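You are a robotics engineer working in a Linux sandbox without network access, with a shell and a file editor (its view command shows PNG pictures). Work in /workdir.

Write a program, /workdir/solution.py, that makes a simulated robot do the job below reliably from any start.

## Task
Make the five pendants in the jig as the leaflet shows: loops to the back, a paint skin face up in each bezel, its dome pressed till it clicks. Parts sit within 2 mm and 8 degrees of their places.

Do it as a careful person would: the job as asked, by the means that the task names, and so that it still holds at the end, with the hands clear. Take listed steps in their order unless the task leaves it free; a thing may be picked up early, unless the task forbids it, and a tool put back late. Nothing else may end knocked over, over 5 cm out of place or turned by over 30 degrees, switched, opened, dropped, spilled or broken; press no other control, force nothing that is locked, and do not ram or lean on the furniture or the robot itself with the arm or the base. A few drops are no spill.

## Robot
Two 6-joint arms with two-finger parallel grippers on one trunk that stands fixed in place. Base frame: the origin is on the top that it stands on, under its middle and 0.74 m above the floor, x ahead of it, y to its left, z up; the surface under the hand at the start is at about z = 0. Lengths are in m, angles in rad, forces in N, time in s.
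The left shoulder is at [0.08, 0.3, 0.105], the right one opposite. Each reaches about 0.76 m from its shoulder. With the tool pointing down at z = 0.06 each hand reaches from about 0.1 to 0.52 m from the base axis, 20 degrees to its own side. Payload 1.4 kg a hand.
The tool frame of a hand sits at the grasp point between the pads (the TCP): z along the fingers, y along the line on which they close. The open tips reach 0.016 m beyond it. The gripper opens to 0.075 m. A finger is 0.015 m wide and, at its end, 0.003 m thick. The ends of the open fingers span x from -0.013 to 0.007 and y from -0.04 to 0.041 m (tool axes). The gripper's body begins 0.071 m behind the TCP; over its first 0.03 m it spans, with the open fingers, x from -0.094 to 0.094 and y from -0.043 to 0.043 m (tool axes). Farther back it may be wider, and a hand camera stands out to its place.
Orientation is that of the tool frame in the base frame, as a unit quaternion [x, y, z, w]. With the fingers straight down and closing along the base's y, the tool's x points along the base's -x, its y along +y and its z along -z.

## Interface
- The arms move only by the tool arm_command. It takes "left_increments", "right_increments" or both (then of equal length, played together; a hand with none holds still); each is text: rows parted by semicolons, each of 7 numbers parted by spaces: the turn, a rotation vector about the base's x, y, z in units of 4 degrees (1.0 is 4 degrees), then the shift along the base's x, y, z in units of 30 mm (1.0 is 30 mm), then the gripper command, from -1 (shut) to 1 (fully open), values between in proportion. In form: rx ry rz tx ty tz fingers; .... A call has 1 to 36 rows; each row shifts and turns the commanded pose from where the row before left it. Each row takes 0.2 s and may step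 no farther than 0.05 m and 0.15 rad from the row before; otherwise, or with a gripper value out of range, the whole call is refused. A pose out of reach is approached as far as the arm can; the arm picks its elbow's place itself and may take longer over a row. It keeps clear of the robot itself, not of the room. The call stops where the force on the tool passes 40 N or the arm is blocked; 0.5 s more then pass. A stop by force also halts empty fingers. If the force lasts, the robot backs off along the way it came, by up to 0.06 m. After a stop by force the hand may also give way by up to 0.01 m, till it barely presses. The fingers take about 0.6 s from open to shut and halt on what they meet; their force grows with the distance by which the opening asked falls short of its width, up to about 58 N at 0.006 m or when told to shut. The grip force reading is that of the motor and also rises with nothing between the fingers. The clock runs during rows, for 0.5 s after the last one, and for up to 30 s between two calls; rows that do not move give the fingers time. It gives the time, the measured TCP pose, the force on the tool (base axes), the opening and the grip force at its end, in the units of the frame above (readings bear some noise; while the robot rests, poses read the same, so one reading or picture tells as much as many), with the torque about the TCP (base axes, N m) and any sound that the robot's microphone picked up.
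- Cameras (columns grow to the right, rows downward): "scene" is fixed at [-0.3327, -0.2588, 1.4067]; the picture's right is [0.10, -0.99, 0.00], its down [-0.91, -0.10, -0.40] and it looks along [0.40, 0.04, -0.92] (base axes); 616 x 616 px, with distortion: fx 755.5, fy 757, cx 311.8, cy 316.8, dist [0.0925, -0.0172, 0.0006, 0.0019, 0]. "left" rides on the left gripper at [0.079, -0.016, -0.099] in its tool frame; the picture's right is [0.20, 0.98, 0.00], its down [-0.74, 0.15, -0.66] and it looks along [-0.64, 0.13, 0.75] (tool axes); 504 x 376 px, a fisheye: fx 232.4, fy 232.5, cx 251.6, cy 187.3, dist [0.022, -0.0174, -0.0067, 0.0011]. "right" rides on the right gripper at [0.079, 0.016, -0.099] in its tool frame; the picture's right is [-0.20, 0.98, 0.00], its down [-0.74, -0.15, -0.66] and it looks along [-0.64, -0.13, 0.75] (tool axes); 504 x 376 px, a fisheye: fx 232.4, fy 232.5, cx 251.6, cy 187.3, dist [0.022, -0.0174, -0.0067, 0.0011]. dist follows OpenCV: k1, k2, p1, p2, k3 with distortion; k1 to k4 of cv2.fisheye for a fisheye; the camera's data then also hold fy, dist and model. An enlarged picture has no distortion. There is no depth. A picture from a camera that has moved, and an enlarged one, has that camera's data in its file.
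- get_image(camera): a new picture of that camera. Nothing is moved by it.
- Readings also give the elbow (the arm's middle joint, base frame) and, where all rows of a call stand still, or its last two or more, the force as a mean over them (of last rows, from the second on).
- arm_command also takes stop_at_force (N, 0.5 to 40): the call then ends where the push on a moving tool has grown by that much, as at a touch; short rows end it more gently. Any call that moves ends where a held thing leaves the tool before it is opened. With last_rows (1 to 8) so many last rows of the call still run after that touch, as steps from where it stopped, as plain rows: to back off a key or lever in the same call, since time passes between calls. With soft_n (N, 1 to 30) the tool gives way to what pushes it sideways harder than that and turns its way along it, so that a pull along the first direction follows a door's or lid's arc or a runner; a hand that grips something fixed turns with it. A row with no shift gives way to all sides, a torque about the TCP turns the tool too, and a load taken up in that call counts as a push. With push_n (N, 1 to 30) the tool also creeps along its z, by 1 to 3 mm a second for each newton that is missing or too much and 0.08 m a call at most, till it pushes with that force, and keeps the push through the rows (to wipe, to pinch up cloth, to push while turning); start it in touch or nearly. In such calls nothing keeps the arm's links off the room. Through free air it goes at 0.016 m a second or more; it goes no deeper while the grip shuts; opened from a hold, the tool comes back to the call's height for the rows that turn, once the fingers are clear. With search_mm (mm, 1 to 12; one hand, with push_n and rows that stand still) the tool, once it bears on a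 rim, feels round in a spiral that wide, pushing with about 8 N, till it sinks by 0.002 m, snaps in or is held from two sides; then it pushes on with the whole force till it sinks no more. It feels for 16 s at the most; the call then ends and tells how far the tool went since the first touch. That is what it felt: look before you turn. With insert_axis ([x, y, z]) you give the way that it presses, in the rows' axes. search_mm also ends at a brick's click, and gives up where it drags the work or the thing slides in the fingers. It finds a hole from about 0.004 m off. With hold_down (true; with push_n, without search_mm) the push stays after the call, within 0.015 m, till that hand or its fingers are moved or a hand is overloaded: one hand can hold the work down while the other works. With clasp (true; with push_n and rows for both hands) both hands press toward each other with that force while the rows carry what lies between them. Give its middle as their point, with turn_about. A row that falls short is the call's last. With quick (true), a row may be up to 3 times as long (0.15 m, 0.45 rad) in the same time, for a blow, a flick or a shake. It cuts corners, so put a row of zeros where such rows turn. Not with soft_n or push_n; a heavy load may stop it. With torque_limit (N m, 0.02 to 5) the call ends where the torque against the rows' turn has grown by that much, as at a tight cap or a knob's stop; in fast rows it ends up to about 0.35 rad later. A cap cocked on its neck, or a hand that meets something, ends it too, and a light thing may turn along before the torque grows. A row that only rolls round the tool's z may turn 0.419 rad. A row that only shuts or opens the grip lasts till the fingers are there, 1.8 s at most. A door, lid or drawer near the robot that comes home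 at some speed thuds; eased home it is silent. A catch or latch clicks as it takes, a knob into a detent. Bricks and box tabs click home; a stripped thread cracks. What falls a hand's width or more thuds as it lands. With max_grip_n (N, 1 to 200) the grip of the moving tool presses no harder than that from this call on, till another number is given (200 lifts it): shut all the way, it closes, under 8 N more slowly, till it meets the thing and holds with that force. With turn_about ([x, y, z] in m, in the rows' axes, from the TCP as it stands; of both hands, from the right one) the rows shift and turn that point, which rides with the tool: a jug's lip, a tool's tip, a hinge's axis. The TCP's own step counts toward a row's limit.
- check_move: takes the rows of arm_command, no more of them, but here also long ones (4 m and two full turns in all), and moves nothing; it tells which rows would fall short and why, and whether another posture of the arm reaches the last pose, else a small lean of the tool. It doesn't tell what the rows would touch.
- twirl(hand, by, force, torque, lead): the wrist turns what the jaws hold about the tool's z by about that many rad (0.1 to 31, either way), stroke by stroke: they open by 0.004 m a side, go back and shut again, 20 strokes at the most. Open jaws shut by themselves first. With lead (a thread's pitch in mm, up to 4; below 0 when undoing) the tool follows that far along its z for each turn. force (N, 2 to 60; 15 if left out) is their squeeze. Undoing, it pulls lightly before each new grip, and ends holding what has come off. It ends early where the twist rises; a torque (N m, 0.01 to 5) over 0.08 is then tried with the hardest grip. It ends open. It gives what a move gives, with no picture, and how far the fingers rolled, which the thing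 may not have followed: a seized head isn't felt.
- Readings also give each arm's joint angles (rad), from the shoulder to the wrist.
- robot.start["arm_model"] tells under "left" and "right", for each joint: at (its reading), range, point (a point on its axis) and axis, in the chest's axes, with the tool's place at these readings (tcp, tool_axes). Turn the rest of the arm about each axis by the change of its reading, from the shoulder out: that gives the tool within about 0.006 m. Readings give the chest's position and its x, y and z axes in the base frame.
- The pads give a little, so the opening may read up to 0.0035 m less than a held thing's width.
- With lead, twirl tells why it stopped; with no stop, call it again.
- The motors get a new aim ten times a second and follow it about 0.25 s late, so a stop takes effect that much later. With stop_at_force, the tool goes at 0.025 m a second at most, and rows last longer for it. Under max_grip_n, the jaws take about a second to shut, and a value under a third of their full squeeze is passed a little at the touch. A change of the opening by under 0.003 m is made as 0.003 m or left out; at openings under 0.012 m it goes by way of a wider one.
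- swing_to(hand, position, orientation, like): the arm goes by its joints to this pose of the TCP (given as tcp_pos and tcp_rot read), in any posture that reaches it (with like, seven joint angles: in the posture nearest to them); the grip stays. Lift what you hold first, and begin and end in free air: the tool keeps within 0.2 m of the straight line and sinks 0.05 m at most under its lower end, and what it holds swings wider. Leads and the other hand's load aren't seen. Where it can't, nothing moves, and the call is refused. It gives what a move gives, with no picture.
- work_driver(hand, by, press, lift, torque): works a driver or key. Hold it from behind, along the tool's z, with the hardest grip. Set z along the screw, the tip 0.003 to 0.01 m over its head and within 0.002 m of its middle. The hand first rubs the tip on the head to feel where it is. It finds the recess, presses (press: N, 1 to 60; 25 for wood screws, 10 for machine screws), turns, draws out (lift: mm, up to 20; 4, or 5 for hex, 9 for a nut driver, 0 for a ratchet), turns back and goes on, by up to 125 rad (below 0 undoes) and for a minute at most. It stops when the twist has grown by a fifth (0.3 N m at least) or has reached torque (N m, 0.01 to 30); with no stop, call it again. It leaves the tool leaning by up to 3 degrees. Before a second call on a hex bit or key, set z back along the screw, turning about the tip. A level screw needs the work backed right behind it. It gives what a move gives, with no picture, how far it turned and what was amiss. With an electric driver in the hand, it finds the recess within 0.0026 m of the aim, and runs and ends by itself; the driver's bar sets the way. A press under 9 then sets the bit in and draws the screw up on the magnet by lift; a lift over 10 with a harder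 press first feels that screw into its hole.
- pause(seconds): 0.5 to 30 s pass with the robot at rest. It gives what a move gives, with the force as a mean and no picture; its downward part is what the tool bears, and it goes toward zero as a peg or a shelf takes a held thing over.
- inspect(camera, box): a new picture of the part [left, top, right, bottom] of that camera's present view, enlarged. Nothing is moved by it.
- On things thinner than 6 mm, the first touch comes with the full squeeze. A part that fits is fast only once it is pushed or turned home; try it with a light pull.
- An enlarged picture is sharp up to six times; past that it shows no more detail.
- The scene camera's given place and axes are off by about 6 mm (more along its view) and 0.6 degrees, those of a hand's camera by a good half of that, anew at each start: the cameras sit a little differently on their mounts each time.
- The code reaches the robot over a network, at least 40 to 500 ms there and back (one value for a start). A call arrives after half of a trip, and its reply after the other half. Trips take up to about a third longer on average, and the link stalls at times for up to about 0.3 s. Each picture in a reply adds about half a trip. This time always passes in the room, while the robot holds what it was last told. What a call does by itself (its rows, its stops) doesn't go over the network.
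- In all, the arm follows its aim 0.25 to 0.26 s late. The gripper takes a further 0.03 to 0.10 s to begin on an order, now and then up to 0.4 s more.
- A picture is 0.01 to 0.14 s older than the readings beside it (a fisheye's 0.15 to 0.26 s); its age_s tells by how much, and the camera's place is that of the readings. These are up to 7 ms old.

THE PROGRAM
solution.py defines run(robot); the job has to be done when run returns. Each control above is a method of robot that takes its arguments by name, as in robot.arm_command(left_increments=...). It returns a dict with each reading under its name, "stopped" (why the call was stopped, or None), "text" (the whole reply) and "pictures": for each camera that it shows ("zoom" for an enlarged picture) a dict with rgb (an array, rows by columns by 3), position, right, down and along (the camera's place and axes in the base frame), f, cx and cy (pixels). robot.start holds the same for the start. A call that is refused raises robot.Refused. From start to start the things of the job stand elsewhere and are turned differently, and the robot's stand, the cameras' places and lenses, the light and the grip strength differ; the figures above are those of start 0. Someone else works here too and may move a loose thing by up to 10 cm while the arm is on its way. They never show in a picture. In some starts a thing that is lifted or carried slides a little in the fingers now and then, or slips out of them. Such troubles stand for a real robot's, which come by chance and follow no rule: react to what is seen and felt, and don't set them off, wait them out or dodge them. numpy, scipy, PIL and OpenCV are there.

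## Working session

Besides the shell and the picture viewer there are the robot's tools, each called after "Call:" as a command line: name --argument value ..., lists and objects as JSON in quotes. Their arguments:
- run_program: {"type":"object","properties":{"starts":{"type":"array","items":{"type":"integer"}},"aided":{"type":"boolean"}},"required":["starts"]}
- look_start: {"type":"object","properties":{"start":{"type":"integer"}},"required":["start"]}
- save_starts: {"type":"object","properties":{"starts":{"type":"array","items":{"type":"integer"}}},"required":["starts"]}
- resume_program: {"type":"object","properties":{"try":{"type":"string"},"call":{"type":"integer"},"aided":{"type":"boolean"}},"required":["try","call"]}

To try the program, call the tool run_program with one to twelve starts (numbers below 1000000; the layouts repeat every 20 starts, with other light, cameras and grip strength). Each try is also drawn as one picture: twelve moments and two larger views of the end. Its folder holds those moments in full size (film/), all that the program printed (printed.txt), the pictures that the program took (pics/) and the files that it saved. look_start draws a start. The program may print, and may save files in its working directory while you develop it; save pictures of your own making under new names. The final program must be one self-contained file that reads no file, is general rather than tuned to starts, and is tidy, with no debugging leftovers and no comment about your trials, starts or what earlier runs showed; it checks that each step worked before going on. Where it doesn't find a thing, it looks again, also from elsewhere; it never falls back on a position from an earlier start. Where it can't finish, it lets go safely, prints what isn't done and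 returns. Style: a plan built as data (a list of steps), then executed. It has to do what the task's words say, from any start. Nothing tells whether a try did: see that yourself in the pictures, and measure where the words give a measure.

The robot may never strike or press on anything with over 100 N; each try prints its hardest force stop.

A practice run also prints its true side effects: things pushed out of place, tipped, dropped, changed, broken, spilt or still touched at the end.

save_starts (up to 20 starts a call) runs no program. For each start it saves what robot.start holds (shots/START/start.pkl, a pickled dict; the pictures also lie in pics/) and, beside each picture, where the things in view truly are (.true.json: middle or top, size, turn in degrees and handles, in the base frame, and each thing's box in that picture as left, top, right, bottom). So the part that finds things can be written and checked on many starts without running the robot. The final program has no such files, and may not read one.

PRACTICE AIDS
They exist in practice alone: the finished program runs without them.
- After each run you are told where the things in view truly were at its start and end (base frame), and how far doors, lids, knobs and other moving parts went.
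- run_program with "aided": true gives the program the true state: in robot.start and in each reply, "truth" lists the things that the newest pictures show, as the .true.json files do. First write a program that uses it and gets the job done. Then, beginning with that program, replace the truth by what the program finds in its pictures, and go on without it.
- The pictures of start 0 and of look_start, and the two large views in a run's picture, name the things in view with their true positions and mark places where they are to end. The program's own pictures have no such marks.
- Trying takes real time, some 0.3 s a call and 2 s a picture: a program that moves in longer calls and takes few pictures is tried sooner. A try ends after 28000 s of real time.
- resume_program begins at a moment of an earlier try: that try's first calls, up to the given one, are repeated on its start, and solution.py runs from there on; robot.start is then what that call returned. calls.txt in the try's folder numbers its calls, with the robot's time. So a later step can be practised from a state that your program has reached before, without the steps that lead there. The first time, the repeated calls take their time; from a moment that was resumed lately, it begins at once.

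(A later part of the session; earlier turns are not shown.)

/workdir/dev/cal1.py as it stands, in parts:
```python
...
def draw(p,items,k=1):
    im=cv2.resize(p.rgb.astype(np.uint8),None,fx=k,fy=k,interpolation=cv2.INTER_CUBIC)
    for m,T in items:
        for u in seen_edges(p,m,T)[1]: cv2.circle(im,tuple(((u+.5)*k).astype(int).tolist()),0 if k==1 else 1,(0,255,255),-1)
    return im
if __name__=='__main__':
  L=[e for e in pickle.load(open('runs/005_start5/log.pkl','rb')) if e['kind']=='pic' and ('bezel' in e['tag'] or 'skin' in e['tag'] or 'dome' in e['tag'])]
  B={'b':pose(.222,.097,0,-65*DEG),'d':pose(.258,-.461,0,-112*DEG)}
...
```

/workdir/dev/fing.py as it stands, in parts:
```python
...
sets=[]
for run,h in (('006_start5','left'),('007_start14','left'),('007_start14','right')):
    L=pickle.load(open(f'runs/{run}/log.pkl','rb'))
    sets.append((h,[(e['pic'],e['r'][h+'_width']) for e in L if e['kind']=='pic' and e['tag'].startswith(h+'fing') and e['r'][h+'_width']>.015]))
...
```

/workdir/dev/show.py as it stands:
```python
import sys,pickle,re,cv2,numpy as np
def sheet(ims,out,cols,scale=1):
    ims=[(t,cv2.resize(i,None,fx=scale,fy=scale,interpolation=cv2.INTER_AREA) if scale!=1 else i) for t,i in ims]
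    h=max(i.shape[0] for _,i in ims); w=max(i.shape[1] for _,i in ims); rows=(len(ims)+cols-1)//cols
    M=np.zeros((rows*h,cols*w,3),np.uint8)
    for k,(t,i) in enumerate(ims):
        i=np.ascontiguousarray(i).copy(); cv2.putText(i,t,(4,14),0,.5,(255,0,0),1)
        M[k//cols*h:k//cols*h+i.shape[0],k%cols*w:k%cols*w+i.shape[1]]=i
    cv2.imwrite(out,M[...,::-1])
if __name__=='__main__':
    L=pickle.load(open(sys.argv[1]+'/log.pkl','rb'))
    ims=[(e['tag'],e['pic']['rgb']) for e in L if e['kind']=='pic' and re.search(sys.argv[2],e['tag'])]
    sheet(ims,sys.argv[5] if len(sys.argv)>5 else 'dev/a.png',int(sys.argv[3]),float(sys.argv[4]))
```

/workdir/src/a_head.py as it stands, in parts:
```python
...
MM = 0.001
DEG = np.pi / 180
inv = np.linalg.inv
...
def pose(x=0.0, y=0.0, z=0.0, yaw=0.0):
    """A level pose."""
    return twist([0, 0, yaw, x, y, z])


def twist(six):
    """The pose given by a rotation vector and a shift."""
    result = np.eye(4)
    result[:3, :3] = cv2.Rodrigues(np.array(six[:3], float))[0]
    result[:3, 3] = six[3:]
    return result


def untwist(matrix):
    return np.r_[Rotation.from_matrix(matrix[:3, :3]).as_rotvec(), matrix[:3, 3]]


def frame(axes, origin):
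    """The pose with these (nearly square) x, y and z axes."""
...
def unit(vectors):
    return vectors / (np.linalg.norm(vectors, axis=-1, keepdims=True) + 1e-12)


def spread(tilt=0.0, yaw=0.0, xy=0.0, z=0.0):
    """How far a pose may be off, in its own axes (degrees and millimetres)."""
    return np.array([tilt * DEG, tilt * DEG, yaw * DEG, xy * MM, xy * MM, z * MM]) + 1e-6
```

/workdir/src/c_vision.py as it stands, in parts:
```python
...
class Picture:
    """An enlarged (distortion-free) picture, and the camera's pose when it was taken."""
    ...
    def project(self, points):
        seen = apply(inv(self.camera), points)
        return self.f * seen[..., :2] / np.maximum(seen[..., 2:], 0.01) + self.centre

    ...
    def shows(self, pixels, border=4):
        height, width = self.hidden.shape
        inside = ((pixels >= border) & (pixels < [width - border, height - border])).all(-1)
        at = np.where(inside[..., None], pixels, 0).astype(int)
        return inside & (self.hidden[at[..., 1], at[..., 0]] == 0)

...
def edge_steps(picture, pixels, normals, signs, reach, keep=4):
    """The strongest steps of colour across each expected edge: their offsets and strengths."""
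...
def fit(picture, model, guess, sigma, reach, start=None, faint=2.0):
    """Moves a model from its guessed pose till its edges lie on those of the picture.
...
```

View /workdir/dev/a.png

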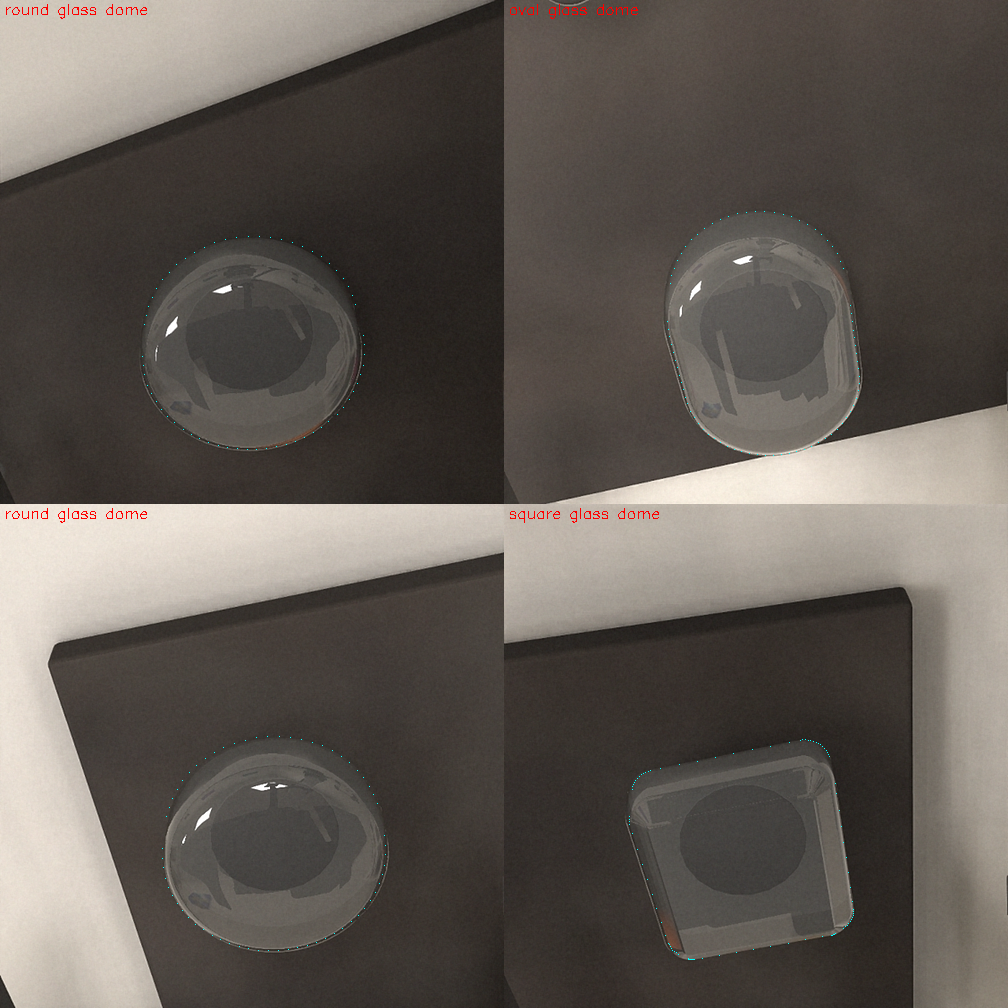

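```bash
cd /workdir; cat > dev/cal3.py <<'E'
from cal1 import *
from base import pose_of
HAND=frame([[0,-1,0],[-1,0,0],[0,0,-1]],[.0015,0,.0152])
def nominal(h):
    s=1 if h=='left' else -1
    return inv(HAND)@frame([[.2033*s,.9791,0],[-.7387,.153*s,-.6565],[-.6426,.134*s,.7544]],[.079,-.0165*s,-.099])
sets=[]
for run,h,tag in (('006_start5','left','leftfing'),('007_start14','left','leftfing'),('007_start14','right','rightfing'),('005_start5','right','fing')):
    L=pickle.load(open(f'runs/{run}/log.pkl','rb'))
    sets.append((h,[(Picture(e['pic']),e['r'][h+'_width']) for e in L if e['kind']=='pic' and e['tag'].startswith(tag) and e['r'][h+'_width']>.015]))
class Fing:
    def __init__(s,V,w):
        A=np.array([0,-5.35,0]);B=np.array([0,V[0],V[1]]);C=np.array([0,V[2],20]);E=np.array([0.9,-5.35,0]);F=np.array([V[3],V[4],-.3]);G=np.array([V[5],V[6],0.3]);D=np.array([V[7],V[8],12])
        P=[];T=[];O=[]
        for side in (1,-1):
            m=np.array([side,1,1]); sh=np.array([w/2/MM*side,0,0])
            for a,b,fs,o in ((A,B,np.linspace(.1,.9,8),(-1,0,-1)),(B,C,np.linspace(.1,.9,8),(-1,1,0)),(G,D,np.linspace(.1,.9,12),(1,0,0)),(A,E,(.3,.7),(0,-1,-1)),(F-[.3,0,0],F+[.3,0,0],(0,.5,1),(0,-1,-1))):
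                for f in fs: P.append((a+(b-a)*f)*m+sh); T.append(unit(b-a)*m); O.append(np.array(o)*m*[1,.01,.01] if o[0] else np.array(o)*m)
        s.P=np.array(P)*MM; s.T=np.array(T); s.O=np.array(O,float)
    def edges(s,eye): return s.P,s.T,s.O,np.ones(len(s.P))
if __name__=='__main__':
  V=np.array([5.35,0,12,1.8,-5.5,3.0,-5.3,6.5,-5.3]); cams=[]
  for h,P in sets:
    C=nominal(h); p,w=P[2]; p.camera=C; best=None
    for dx in (-3,0,3):
      for dy in (-4,0,4):
        f=fit(p,Fing(V,w),np.eye(4),spread(.2,.2,4,4),.004,pose(dx*MM,dy*MM)); 
        if best is None or f.support>best.support: best=f
    cams.append(inv(best.pose)@C); print(h,best.support,(best.pose[:3,3]/MM).round(1))
  x=np.r_[V,np.zeros(6*len(sets))]
  def cam(x,i): return twist(x[9+6*i:15+6*i]*[.01,.01,.01,MM,MM,MM])@cams[i]
  for reach in (10,5,3,2):
    obs=[]
    for i,(h,P) in enumerate(sets):
      for p,w in P:
        p.camera=cam(x,i); m=Fing(x[:9],w); pts,al,ou,sg=m.edges(0); uv=p.project(pts); tg=unit(p.project(pts+1e-4*al)-uv); n=np.c_[-tg[:,1],tg[:,0]]
        n*=np.sign(((p.project(pts+1e-4*ou)-uv)*n).sum(1))[:,None]; o,s=edge_steps(p,uv,n,sg,reach); obs.append((i,p,w,uv+o[:,:1]*n,n,(s[:,0]>4)&p.shows(uv)))
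    def res(x):
        out=[]
        for i,p,w,u,n,ok in obs:
            p.camera=cam(x,i); out.append(((p.project(Fing(x[:9],w).P)-u)*n).sum(1)[ok])
        return np.r_[np.concatenate(out),np.ravel([untwist(inv(nominal(h))@cam(x,i))/[.003,.003,.003,.004,.004,.004] for i,(h,P) in enumerate(sets)]),(x[:9]-V)*.3]
    r=least_squares(res,x,loss='soft_l1',f_scale=.3,max_nfev=10); x=r.x; print(x[:9].round(2),np.median(np.abs(r.fun)).round(2),np.percentile(np.abs(r.fun),90).round(2))
  for i,(h,P) in enumerate(sets):
      d=untwist(cam(x,i)@inv(nominal(h))); print(h,(d[:3]/DEG).round(2),((cam(x,i)-nominal(h))[:3,3]/MM).round(2))
      for p,w in P:
          p.camera=cam(x,i); f=fit(p,Fing(x[:9],w),np.eye(4),spread(0,0,3,3),.001); print('   ',w,round(f.support,2),(f.pose[:3,3]/MM).round(2))
  ims=[]
  for i in (0,2):
      p,w=sets[i][1][2]; p.camera=cam(x,i); ims.append(('',draw(p,[(Fing(x[:9],w),np.eye(4))],2)[250:750,100:900]))
  sheet(ims,'dev/a.png',1)
E
python3 dev/cal3.py
```

```text
left 0.6363636363636364 [-0.   0.5 -0.7]
left 0.6212121212121212 [ 1.6  3.7 -2.8]
right 0.6060606060606061 [ 0.8 -0.7  1.6]
right 0.6666666666666666 [-1.1  4.  -0.8]
[ 6.8   0.39 16.25  1.8  -5.68  2.77 -5.92  4.8  -5.72] 0.22 1.58
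[ 6.95  0.77 18.66  1.8  -5.68  2.82 -6.02  4.95 -5.89] 0.23 1.24
[ 5.68  0.29 22.2   1.79 -5.67  2.83 -5.88  4.97 -5.73] 0.17 0.62
[ 5.48  0.04 22.71  1.8  -5.67  2.85 -5.81  4.96 -5.69] 0.15 0.55
left [ 0.03  0.04 -0.27] [-0.33 -0.58  0.39]
    0.0749 1.0 [ 0.01 -0.06  0.08]
    0.06 1.0 [-0.    0.04 -0.06]
    0.041 1.0 [ 0.03 -0.01  0.03]
    0.041 1.0 [-0.02 -0.01 -0.  ]
    0.0232 0.86 [-0.07  0.43 -0.69]
left [-0.02  0.09 -0.16] [-1.72 -3.87  2.95]
    0.0749 1.0 [ 0.01 -0.04  0.09]
    0.0601 0.98 [-0.03  0.15 -0.31]
    0.0409 1.0 [ 0.05 -0.23  0.37]
    0.0231 0.88 [-0.03  0.15 -0.24]
right [-0.01  0.08  0.03] [-0.61  0.5  -1.33]
    0.0749 1.0 [-0.   -0.04  0.07]
    0.0601 1.0 [ 0.05  0.13 -0.23]
    0.0409 1.0 [-0.06 -0.23  0.38]
    0.0231 0.82 [ 0.01  0.1  -0.15]
right [-0.02  0.14 -0.12] [ 1.29 -3.74  0.57]
    0.0749 1.0 [-0.    0.01  0.02]
    0.0559 0.94 [ 0.01 -0.02  0.03]
    0.038 1.0 [-0.02 -0.01  0.07]
    0.019 0.79 [-0.01 -0.01 -0.06]
```

View /workdir/dev/a.png

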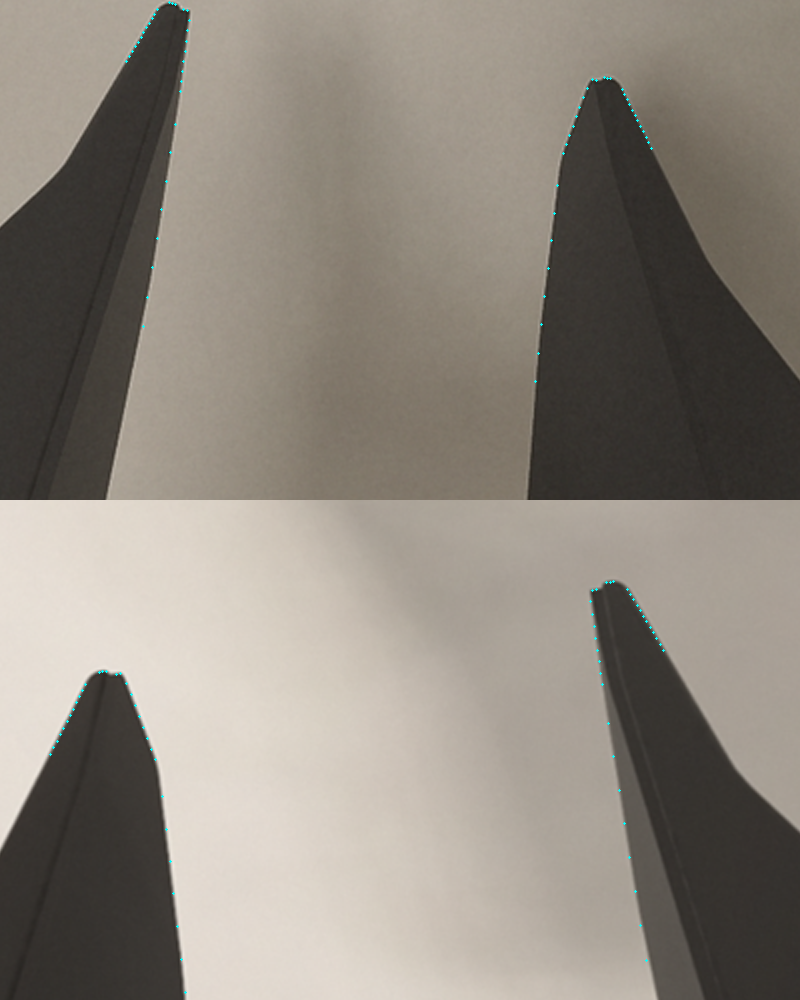

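```bash
cd /workdir && ls -la . src dev runs && cat src/a_head.py && cat src/c_vision.py
```

```text
.:
total 40
drwxr-xr-x  8 agent agent 4096 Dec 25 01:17 .
drwxr-xr-x 22 root  root  4096 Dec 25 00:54 ..
drwxr-xr-x  2 agent agent 4096 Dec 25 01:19 dev
drwxr-xr-x  2 agent agent 4096 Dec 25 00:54 pics
drwxr-xr-x  8 agent agent 4096 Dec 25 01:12 runs
drwxr-xr-x 22 agent agent 4096 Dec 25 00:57 shots
-rw-r--r--  1 agent agent 3947 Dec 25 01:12 solution.py
drwxr-xr-x  2 agent agent 4096 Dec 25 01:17 src
drwxr-xr-x  3 agent agent 4096 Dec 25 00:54 start0

dev:
total 136072
drwxr-xr-x 2 agent agent     4096 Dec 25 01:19 .
drwxr-xr-x 8 agent agent     4096 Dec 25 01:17 ..
-rw-r--r-- 1 agent agent   647175 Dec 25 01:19 a.png
-rw-r--r-- 1 agent agent  2257498 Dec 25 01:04 b.png
-rw-r--r-- 1 agent agent     3135 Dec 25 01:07 base.py
-rw-r--r-- 1 agent agent     3271 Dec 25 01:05 bundle.py
-rw-r--r-- 1 agent agent     2474 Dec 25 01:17 cal1.py
-rw-r--r-- 1 agent agent     3380 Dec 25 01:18 cal2.py
-rw-r--r-- 1 agent agent     3363 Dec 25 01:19 cal3.py
-rw-r--r-- 1 agent agent     1137 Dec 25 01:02 e1.py
-rw-r--r-- 1 agent agent     1272 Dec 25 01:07 e2.py
-rw-r--r-- 1 agent agent      812 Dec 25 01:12 e3.py
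-rw-r--r-- 1 agent agent     2081 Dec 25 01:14 fing.py
-rw-r--r-- 1 agent agent     1814 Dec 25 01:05 fitj.py
-rw-r--r-- 1 agent agent     2030 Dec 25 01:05 geo.py
-rw-r--r-- 1 agent agent     2714 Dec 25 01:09 hyst.py
-rw-r--r-- 1 agent agent 15249978 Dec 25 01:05 jigviews.pkl
-rw-r--r-- 1 agent agent 15249978 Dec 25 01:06 jigviews2.pkl
-rw-r--r-- 1 agent agent      676 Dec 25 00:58 mont.py
-rw-r--r-- 1 agent agent 95263724 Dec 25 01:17 partviews.pkl
-rw-r--r-- 1 agent agent      621 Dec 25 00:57 sheet.py
-rw-r--r-- 1 agent agent  2056479 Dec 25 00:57 sheet0.png
-rw-r--r-- 1 agent agent  1939749 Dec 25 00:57 sheet1.png
-rw-r--r-- 1 agent agent  2099146 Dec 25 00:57 sheet2.png
-rw-r--r-- 1 agent agent  2167169 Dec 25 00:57 sheet3.png
-rw-r--r-- 1 agent agent  2309842 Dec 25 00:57 sheet4.png
-rw-r--r-- 1 agent agent      833 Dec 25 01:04 show.py

runs:
total 32
drwxr-xr-x 8 agent agent 4096 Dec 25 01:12 .
drwxr-xr-x 8 agent agent 4096 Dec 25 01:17 ..
drwxr-xr-x 3 agent agent 4096 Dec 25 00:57 002_start1
drwxr-xr-x 4 agent agent 4096 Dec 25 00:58 003_start5
drwxr-xr-x 4 agent agent 4096 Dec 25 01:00 004_start5
drwxr-xr-x 4 agent agent 4096 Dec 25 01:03 005_start5
drwxr-xr-x 4 agent agent 4096 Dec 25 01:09 006_start5
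drwxr-xr-x 4 agent agent 4096 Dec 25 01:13 007_start14

src:
total 24
drwxr-xr-x 2 agent agent 4096 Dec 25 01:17 .
drwxr-xr-x 8 agent agent 4096 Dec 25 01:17 ..
-rw-r--r-- 1 agent agent 2311 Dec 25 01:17 a_head.py
-rw-r--r-- 1 agent agent 9129 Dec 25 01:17 c_vision.py
"""Makes five paint skin pendants in the jig: bezels first, then skins, then domes.

The scene camera finds the jig, the boards and the parts.  Everything finer is
measured by fitting the kit's outlines to enlarged pictures of the hand's camera.
Lengths are in metres and angles in radians; poses are 4 x 4 matrices.
"""
import re
from collections import namedtuple
from dataclasses import dataclass

import cv2
import numpy as np
from scipy.ndimage import gaussian_filter1d
from scipy.spatial.transform import Rotation

MM = 0.001
DEG = np.pi / 180
inv = np.linalg.inv


# ------------------------------------------------------------------ poses

def pose(x=0.0, y=0.0, z=0.0, yaw=0.0):
    """A level pose."""
    return twist([0, 0, yaw, x, y, z])


def twist(six):
    """The pose given by a rotation vector and a shift."""
    result = np.eye(4)
    result[:3, :3] = cv2.Rodrigues(np.array(six[:3], float))[0]
    result[:3, 3] = six[3:]
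    return result


def untwist(matrix):
    return np.r_[Rotation.from_matrix(matrix[:3, :3]).as_rotvec(), matrix[:3, 3]]


def frame(axes, origin):
    """The pose with these (nearly square) x, y and z axes."""
    result = np.eye(4)
    left, _, right = np.linalg.svd(np.array(axes, float).T)
    result[:3, :3] = left @ right
    result[:3, 3] = origin
    return result


def apply(matrix, points):
    return np.asarray(points, float) @ matrix[:3, :3].T + matrix[:3, 3]


def yaw_of(matrix):
    return np.arctan2(matrix[1, 0] - matrix[0, 1], matrix[0, 0] + matrix[1, 1])


def tilt_of(matrix):
    return np.arccos(np.clip(matrix[2, 2], -1, 1))


def levelled(matrix, z=None):
    return pose(*matrix[:2, 3], matrix[2, 3] if z is None else z, yaw_of(matrix))


def raised(matrix, height):
    return pose(z=height) @ matrix


def apart(one, other):
    """The level distance between two poses."""
    return np.linalg.norm(one[:2, 3] - other[:2, 3])


def wrap(angle, period=2 * np.pi):
    return (angle + period / 2) % period - period / 2


def unit(vectors):
    return vectors / (np.linalg.norm(vectors, axis=-1, keepdims=True) + 1e-12)


def spread(tilt=0.0, yaw=0.0, xy=0.0, z=0.0):
    """How far a pose may be off, in its own axes (degrees and millimetres)."""
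    return np.array([tilt * DEG, tilt * DEG, yaw * DEG, xy * MM, xy * MM, z * MM]) + 1e-6


# ------------------------------------------------------------------ vision

Fit = namedtuple("Fit", "pose support count")


class Picture:
    """An enlarged (distortion-free) picture, and the camera's pose when it was taken."""

    def __init__(self, data):
        self.rgb = np.ascontiguousarray(data["rgb"], np.float32)
        self.tone = 16 * np.sqrt(self.rgb)
        self.f = float(data["f"])
        self.centre = np.array([data["cx"], data["cy"]], float)
        self.camera = frame([data["right"], data["down"], data["along"]], data["position"])
        self.hidden = np.zeros(self.rgb.shape[:2], np.uint8)

    def project(self, points):
        seen = apply(inv(self.camera), points)
        return self.f * seen[..., :2] / np.maximum(seen[..., 2:], 0.01) + self.centre

    def onto_level(self, pixels, z):
        """Where the rays through these pixels meet the level z."""
        rays = np.c_[(pixels - self.centre) / self.f, np.ones(len(pixels))] @ self.camera[:3, :3].T
        eye = self.camera[:3, 3]
        return eye + rays * ((z - eye[2]) / np.minimum(rays[:, 2:], -0.05))

    def pixel_size(self, point):
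        return max(apply(inv(self.camera), point)[2], 0.02) / self.f

    def hide(self, points, margin=3):
        """Leaves what lies behind this convex solid out of later fits."""
        pixels = np.clip(self.project(points), -4000, 4000)
        hull = cv2.convexHull(pixels.round().astype(np.int32))
        cv2.fillConvexPoly(self.hidden, hull, 1)
        cv2.polylines(self.hidden, [hull], True, 1, 2 * margin)

    def shows(self, pixels, border=4):
        height, width = self.hidden.shape
        inside = ((pixels >= border) & (pixels < [width - border, height - border])).all(-1)
        at = np.where(inside[..., None], pixels, 0).astype(int)
        return inside & (self.hidden[at[..., 1], at[..., 0]] == 0)

    def sample(self, image, pixels):
        pixels = pixels.astype(np.float32)
        return cv2.remap(image, pixels[..., 0], pixels[..., 1], cv2.INTER_LINEAR,
                         borderMode=cv2.BORDER_REPLICATE)

    def colour(self, points):
        """The median colour at these points, relative to the picture's light neutral tones."""
        pixels = self.project(points)
        pixels = pixels[self.shows(pixels)]
        if len(pixels) < 5:
            return None
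        flat = self.rgb[::4, ::4].reshape(-1, 3)
        neutral = flat[np.ptp(flat, axis=1) < 0.3 * flat.max(1) + 2]
        grey = neutral.mean(1)
        white = np.median(neutral[grey >= np.percentile(grey, 80)], axis=0)
        return np.median(self.sample(self.rgb, pixels[None])[0], axis=0) / white


def edge_steps(picture, pixels, normals, signs, reach, keep=4):
    """The strongest steps of colour across each expected edge: their offsets and strengths."""
    offsets = np.arange(-np.ceil(reach) - 3, np.ceil(reach) + 3.01, 0.5)
    along = np.c_[-normals[:, 1], normals[:, 0]]
    line = pixels[:, None] + offsets[None, :, None] * normals[:, None]
    profile = np.mean([picture.sample(picture.tone, line + k * along[:, None])
                       for k in (-2, -1, 0, 1, 2)], axis=0)
    slope = 2 * gaussian_filter1d(profile, 1.4, axis=1, order=1)
    strength = np.where(signs[:, None] == 0, np.sqrt((slope ** 2).mean(2)),
                        signs[:, None] * slope.mean(2))
    before, middle, after = strength[:, 4:-6], strength[:, 5:-5], strength[:, 6:-4]
    peaks = np.where((middle >= before) & (middle > after) & (middle > 0), middle, 0)
    shift = 0.25 * (before - after) / np.minimum(before - 2 * middle + after, -1e-6)
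    best = np.argsort(-peaks, axis=1)[:, :keep]
    places = offsets[5:-5] + np.clip(shift, -0.25, 0.25)
    return np.take_along_axis(places, best, 1), np.take_along_axis(peaks, best, 1)


def seen_edges(picture, model, place):
    """The model's edge points that the picture can show: points, pixels, normals and signs."""
    points, along, outward, signs = model.edges(apply(inv(place), picture.camera[:3, 3]))
    pixels = picture.project(apply(place, points))
    tangents = unit(picture.project(apply(place, points + 1e-4 * along)) - pixels)
    normals = np.c_[-tangents[:, 1], tangents[:, 0]]
    outside = picture.project(apply(place, points + 1e-4 * outward)) - pixels
    normals *= np.where((outside * normals).sum(1) < 0, -1, 1)[:, None]
    shown = picture.shows(pixels)
    return points[shown], pixels[shown], normals[shown], signs[shown]


def fit(picture, model, guess, sigma, reach, start=None, faint=2.0):
    """Moves a model from its guessed pose till its edges lie on those of the picture.

    sigma holds the pose near the guess, reach bounds the search across an edge and
    faint is the strength at which an edge counts half.
    """
    place = guess if start is None else start
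    size = picture.pixel_size(place[:3, 3])
    finest = max(0.5, 0.08 * MM / size)
    width = max(reach / size / 2, finest)
    widths = list(np.geomspace(width, finest, 2 + int(2 * np.log(width / finest)))) + [finest]
    for width in widths:
        points, pixels, normals, signs = seen_edges(picture, model, place)
        if len(points) < 8:
            return Fit(place, 0.0, 0)
        offsets, strengths = edge_steps(picture, pixels, normals, signs, 2.5 * width + 2)
        merit = strengths ** 2 / (strengths ** 2 + faint ** 2)
        merit *= strengths / (strengths[:, :1] + 1e-6)
        noise = width * np.sqrt(max(len(points), 30) / 30)
        for _ in range(4):
            to_camera = inv(picture.camera) @ place
            seen = apply(to_camera, points)
            now = picture.f * seen[:, :2] / seen[:, 2:] + picture.centre
            misses = offsets + ((pixels - now) * normals).sum(1)[:, None]
            weights = merit * np.exp(-0.5 * (misses / width) ** 2)
            weights /= weights.sum(1, keepdims=True) + 0.15
            pull = np.c_[normals, -(normals * seen[:, :2]).sum(1) / seen[:, 2]]
            pull = (picture.f * pull / seen[:, 2:]) @ to_camera[:3, :3]
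            slopes = np.c_[np.cross(points, pull), pull] / noise
            normal = slopes.T @ (slopes * weights.sum(1)[:, None]) + np.diag(sigma ** -2)
            wanted = slopes.T @ (weights * misses).sum(1) / noise
            wanted -= untwist(inv(guess) @ place) / sigma ** 2
            place = place @ twist(np.linalg.solve(normal, wanted))
    agree = (np.abs(misses) < 2.5 * finest) & (strengths > np.maximum(0.4 * strengths[:, :1], faint / 2))
    return Fit(place, float(agree.any(1).mean()), len(points))


def match(picture, model, guess, radius, turns, cell, count=1, faint=2.0):
    """The level poses near a guess at which the model's edges agree best with the picture's.

    The picture is flattened onto the model's level, and the directions of its edges
    are correlated with the model's.  Gives (score, pose) pairs, the best first.
    """
    z = guess[2, 3] + model.level
    half = int(np.ceil((model.radius + 0.012) / cell))
    span = half + int(np.ceil(radius / cell))
    fine = int(np.clip(round(cell / picture.pixel_size(guess[:3, 3])), 1, 3))
    steps = (np.arange((2 * span + 1) * fine) - (fine - 1) / 2) / fine - span
    xs, ys = np.meshgrid(guess[0, 3] + cell * steps, guess[1, 3] + cell * steps)
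    pixels = picture.project(np.dstack([xs, ys, np.full_like(xs, z)]))
    size = (2 * span + 1,) * 2
    flat = cv2.resize(picture.sample(picture.tone, pixels), size, interpolation=cv2.INTER_AREA)
    shown = cv2.resize(picture.shows(pixels).astype(np.float32), size, interpolation=cv2.INTER_AREA)
    dx, dy = (cv2.Sobel(flat, cv2.CV_32F, *order, scale=1 / 8) for order in ((1, 0), (0, 1)))
    xx, yy, xy = (dx * dx).mean(2), (dy * dy).mean(2), (dx * dy).mean(2)
    gain = shown / (xx + yy + faint ** 2)
    fields = [cv2.GaussianBlur(part * gain, (0, 0), 0.8) for part in (xx - yy, 2 * xy)]
    best = np.full((2 * (span - half) + 1,) * 2, -1.0, np.float32)
    best_turn = np.zeros_like(best)
    for turn in turns:
        place = guess @ pose(yaw=turn)
        points, along = model.edges(apply(inv(place), picture.camera[:3, 3]))[:2]
        first, second = (picture.onto_level(picture.project(apply(place, p)), z)[:, :2]
                         for p in (points, points + 1e-4 * along))
        angles = 2 * np.arctan2(*(second - first).T[::-1]) + np.pi
        at = np.clip(((first - guess[:2, 3]) / cell).round().astype(int) + half, 0, 2 * half)
        score = 0
        for field, values in zip(fields, (np.cos(angles), np.sin(angles))):
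            kernel = np.zeros((2 * half + 1,) * 2, np.float32)
            np.add.at(kernel, (at[:, 1], at[:, 0]), values / len(values))
            score = score + cv2.matchTemplate(field, kernel, cv2.TM_CCORR)
        best_turn[score > best] = turn
        best = np.maximum(best, score)
    found = []
    for _ in range(count):
        _, score, _, (column, row) = cv2.minMaxLoc(best)
        shift = cell * (np.array([column, row]) - (span - half))
        found.append((score, pose(*shift) @ guess @ pose(yaw=best_turn[row, column])))
        cv2.circle(best, (column, row), int(0.008 / cell) + 1, -1.0, -1)
    return found
```

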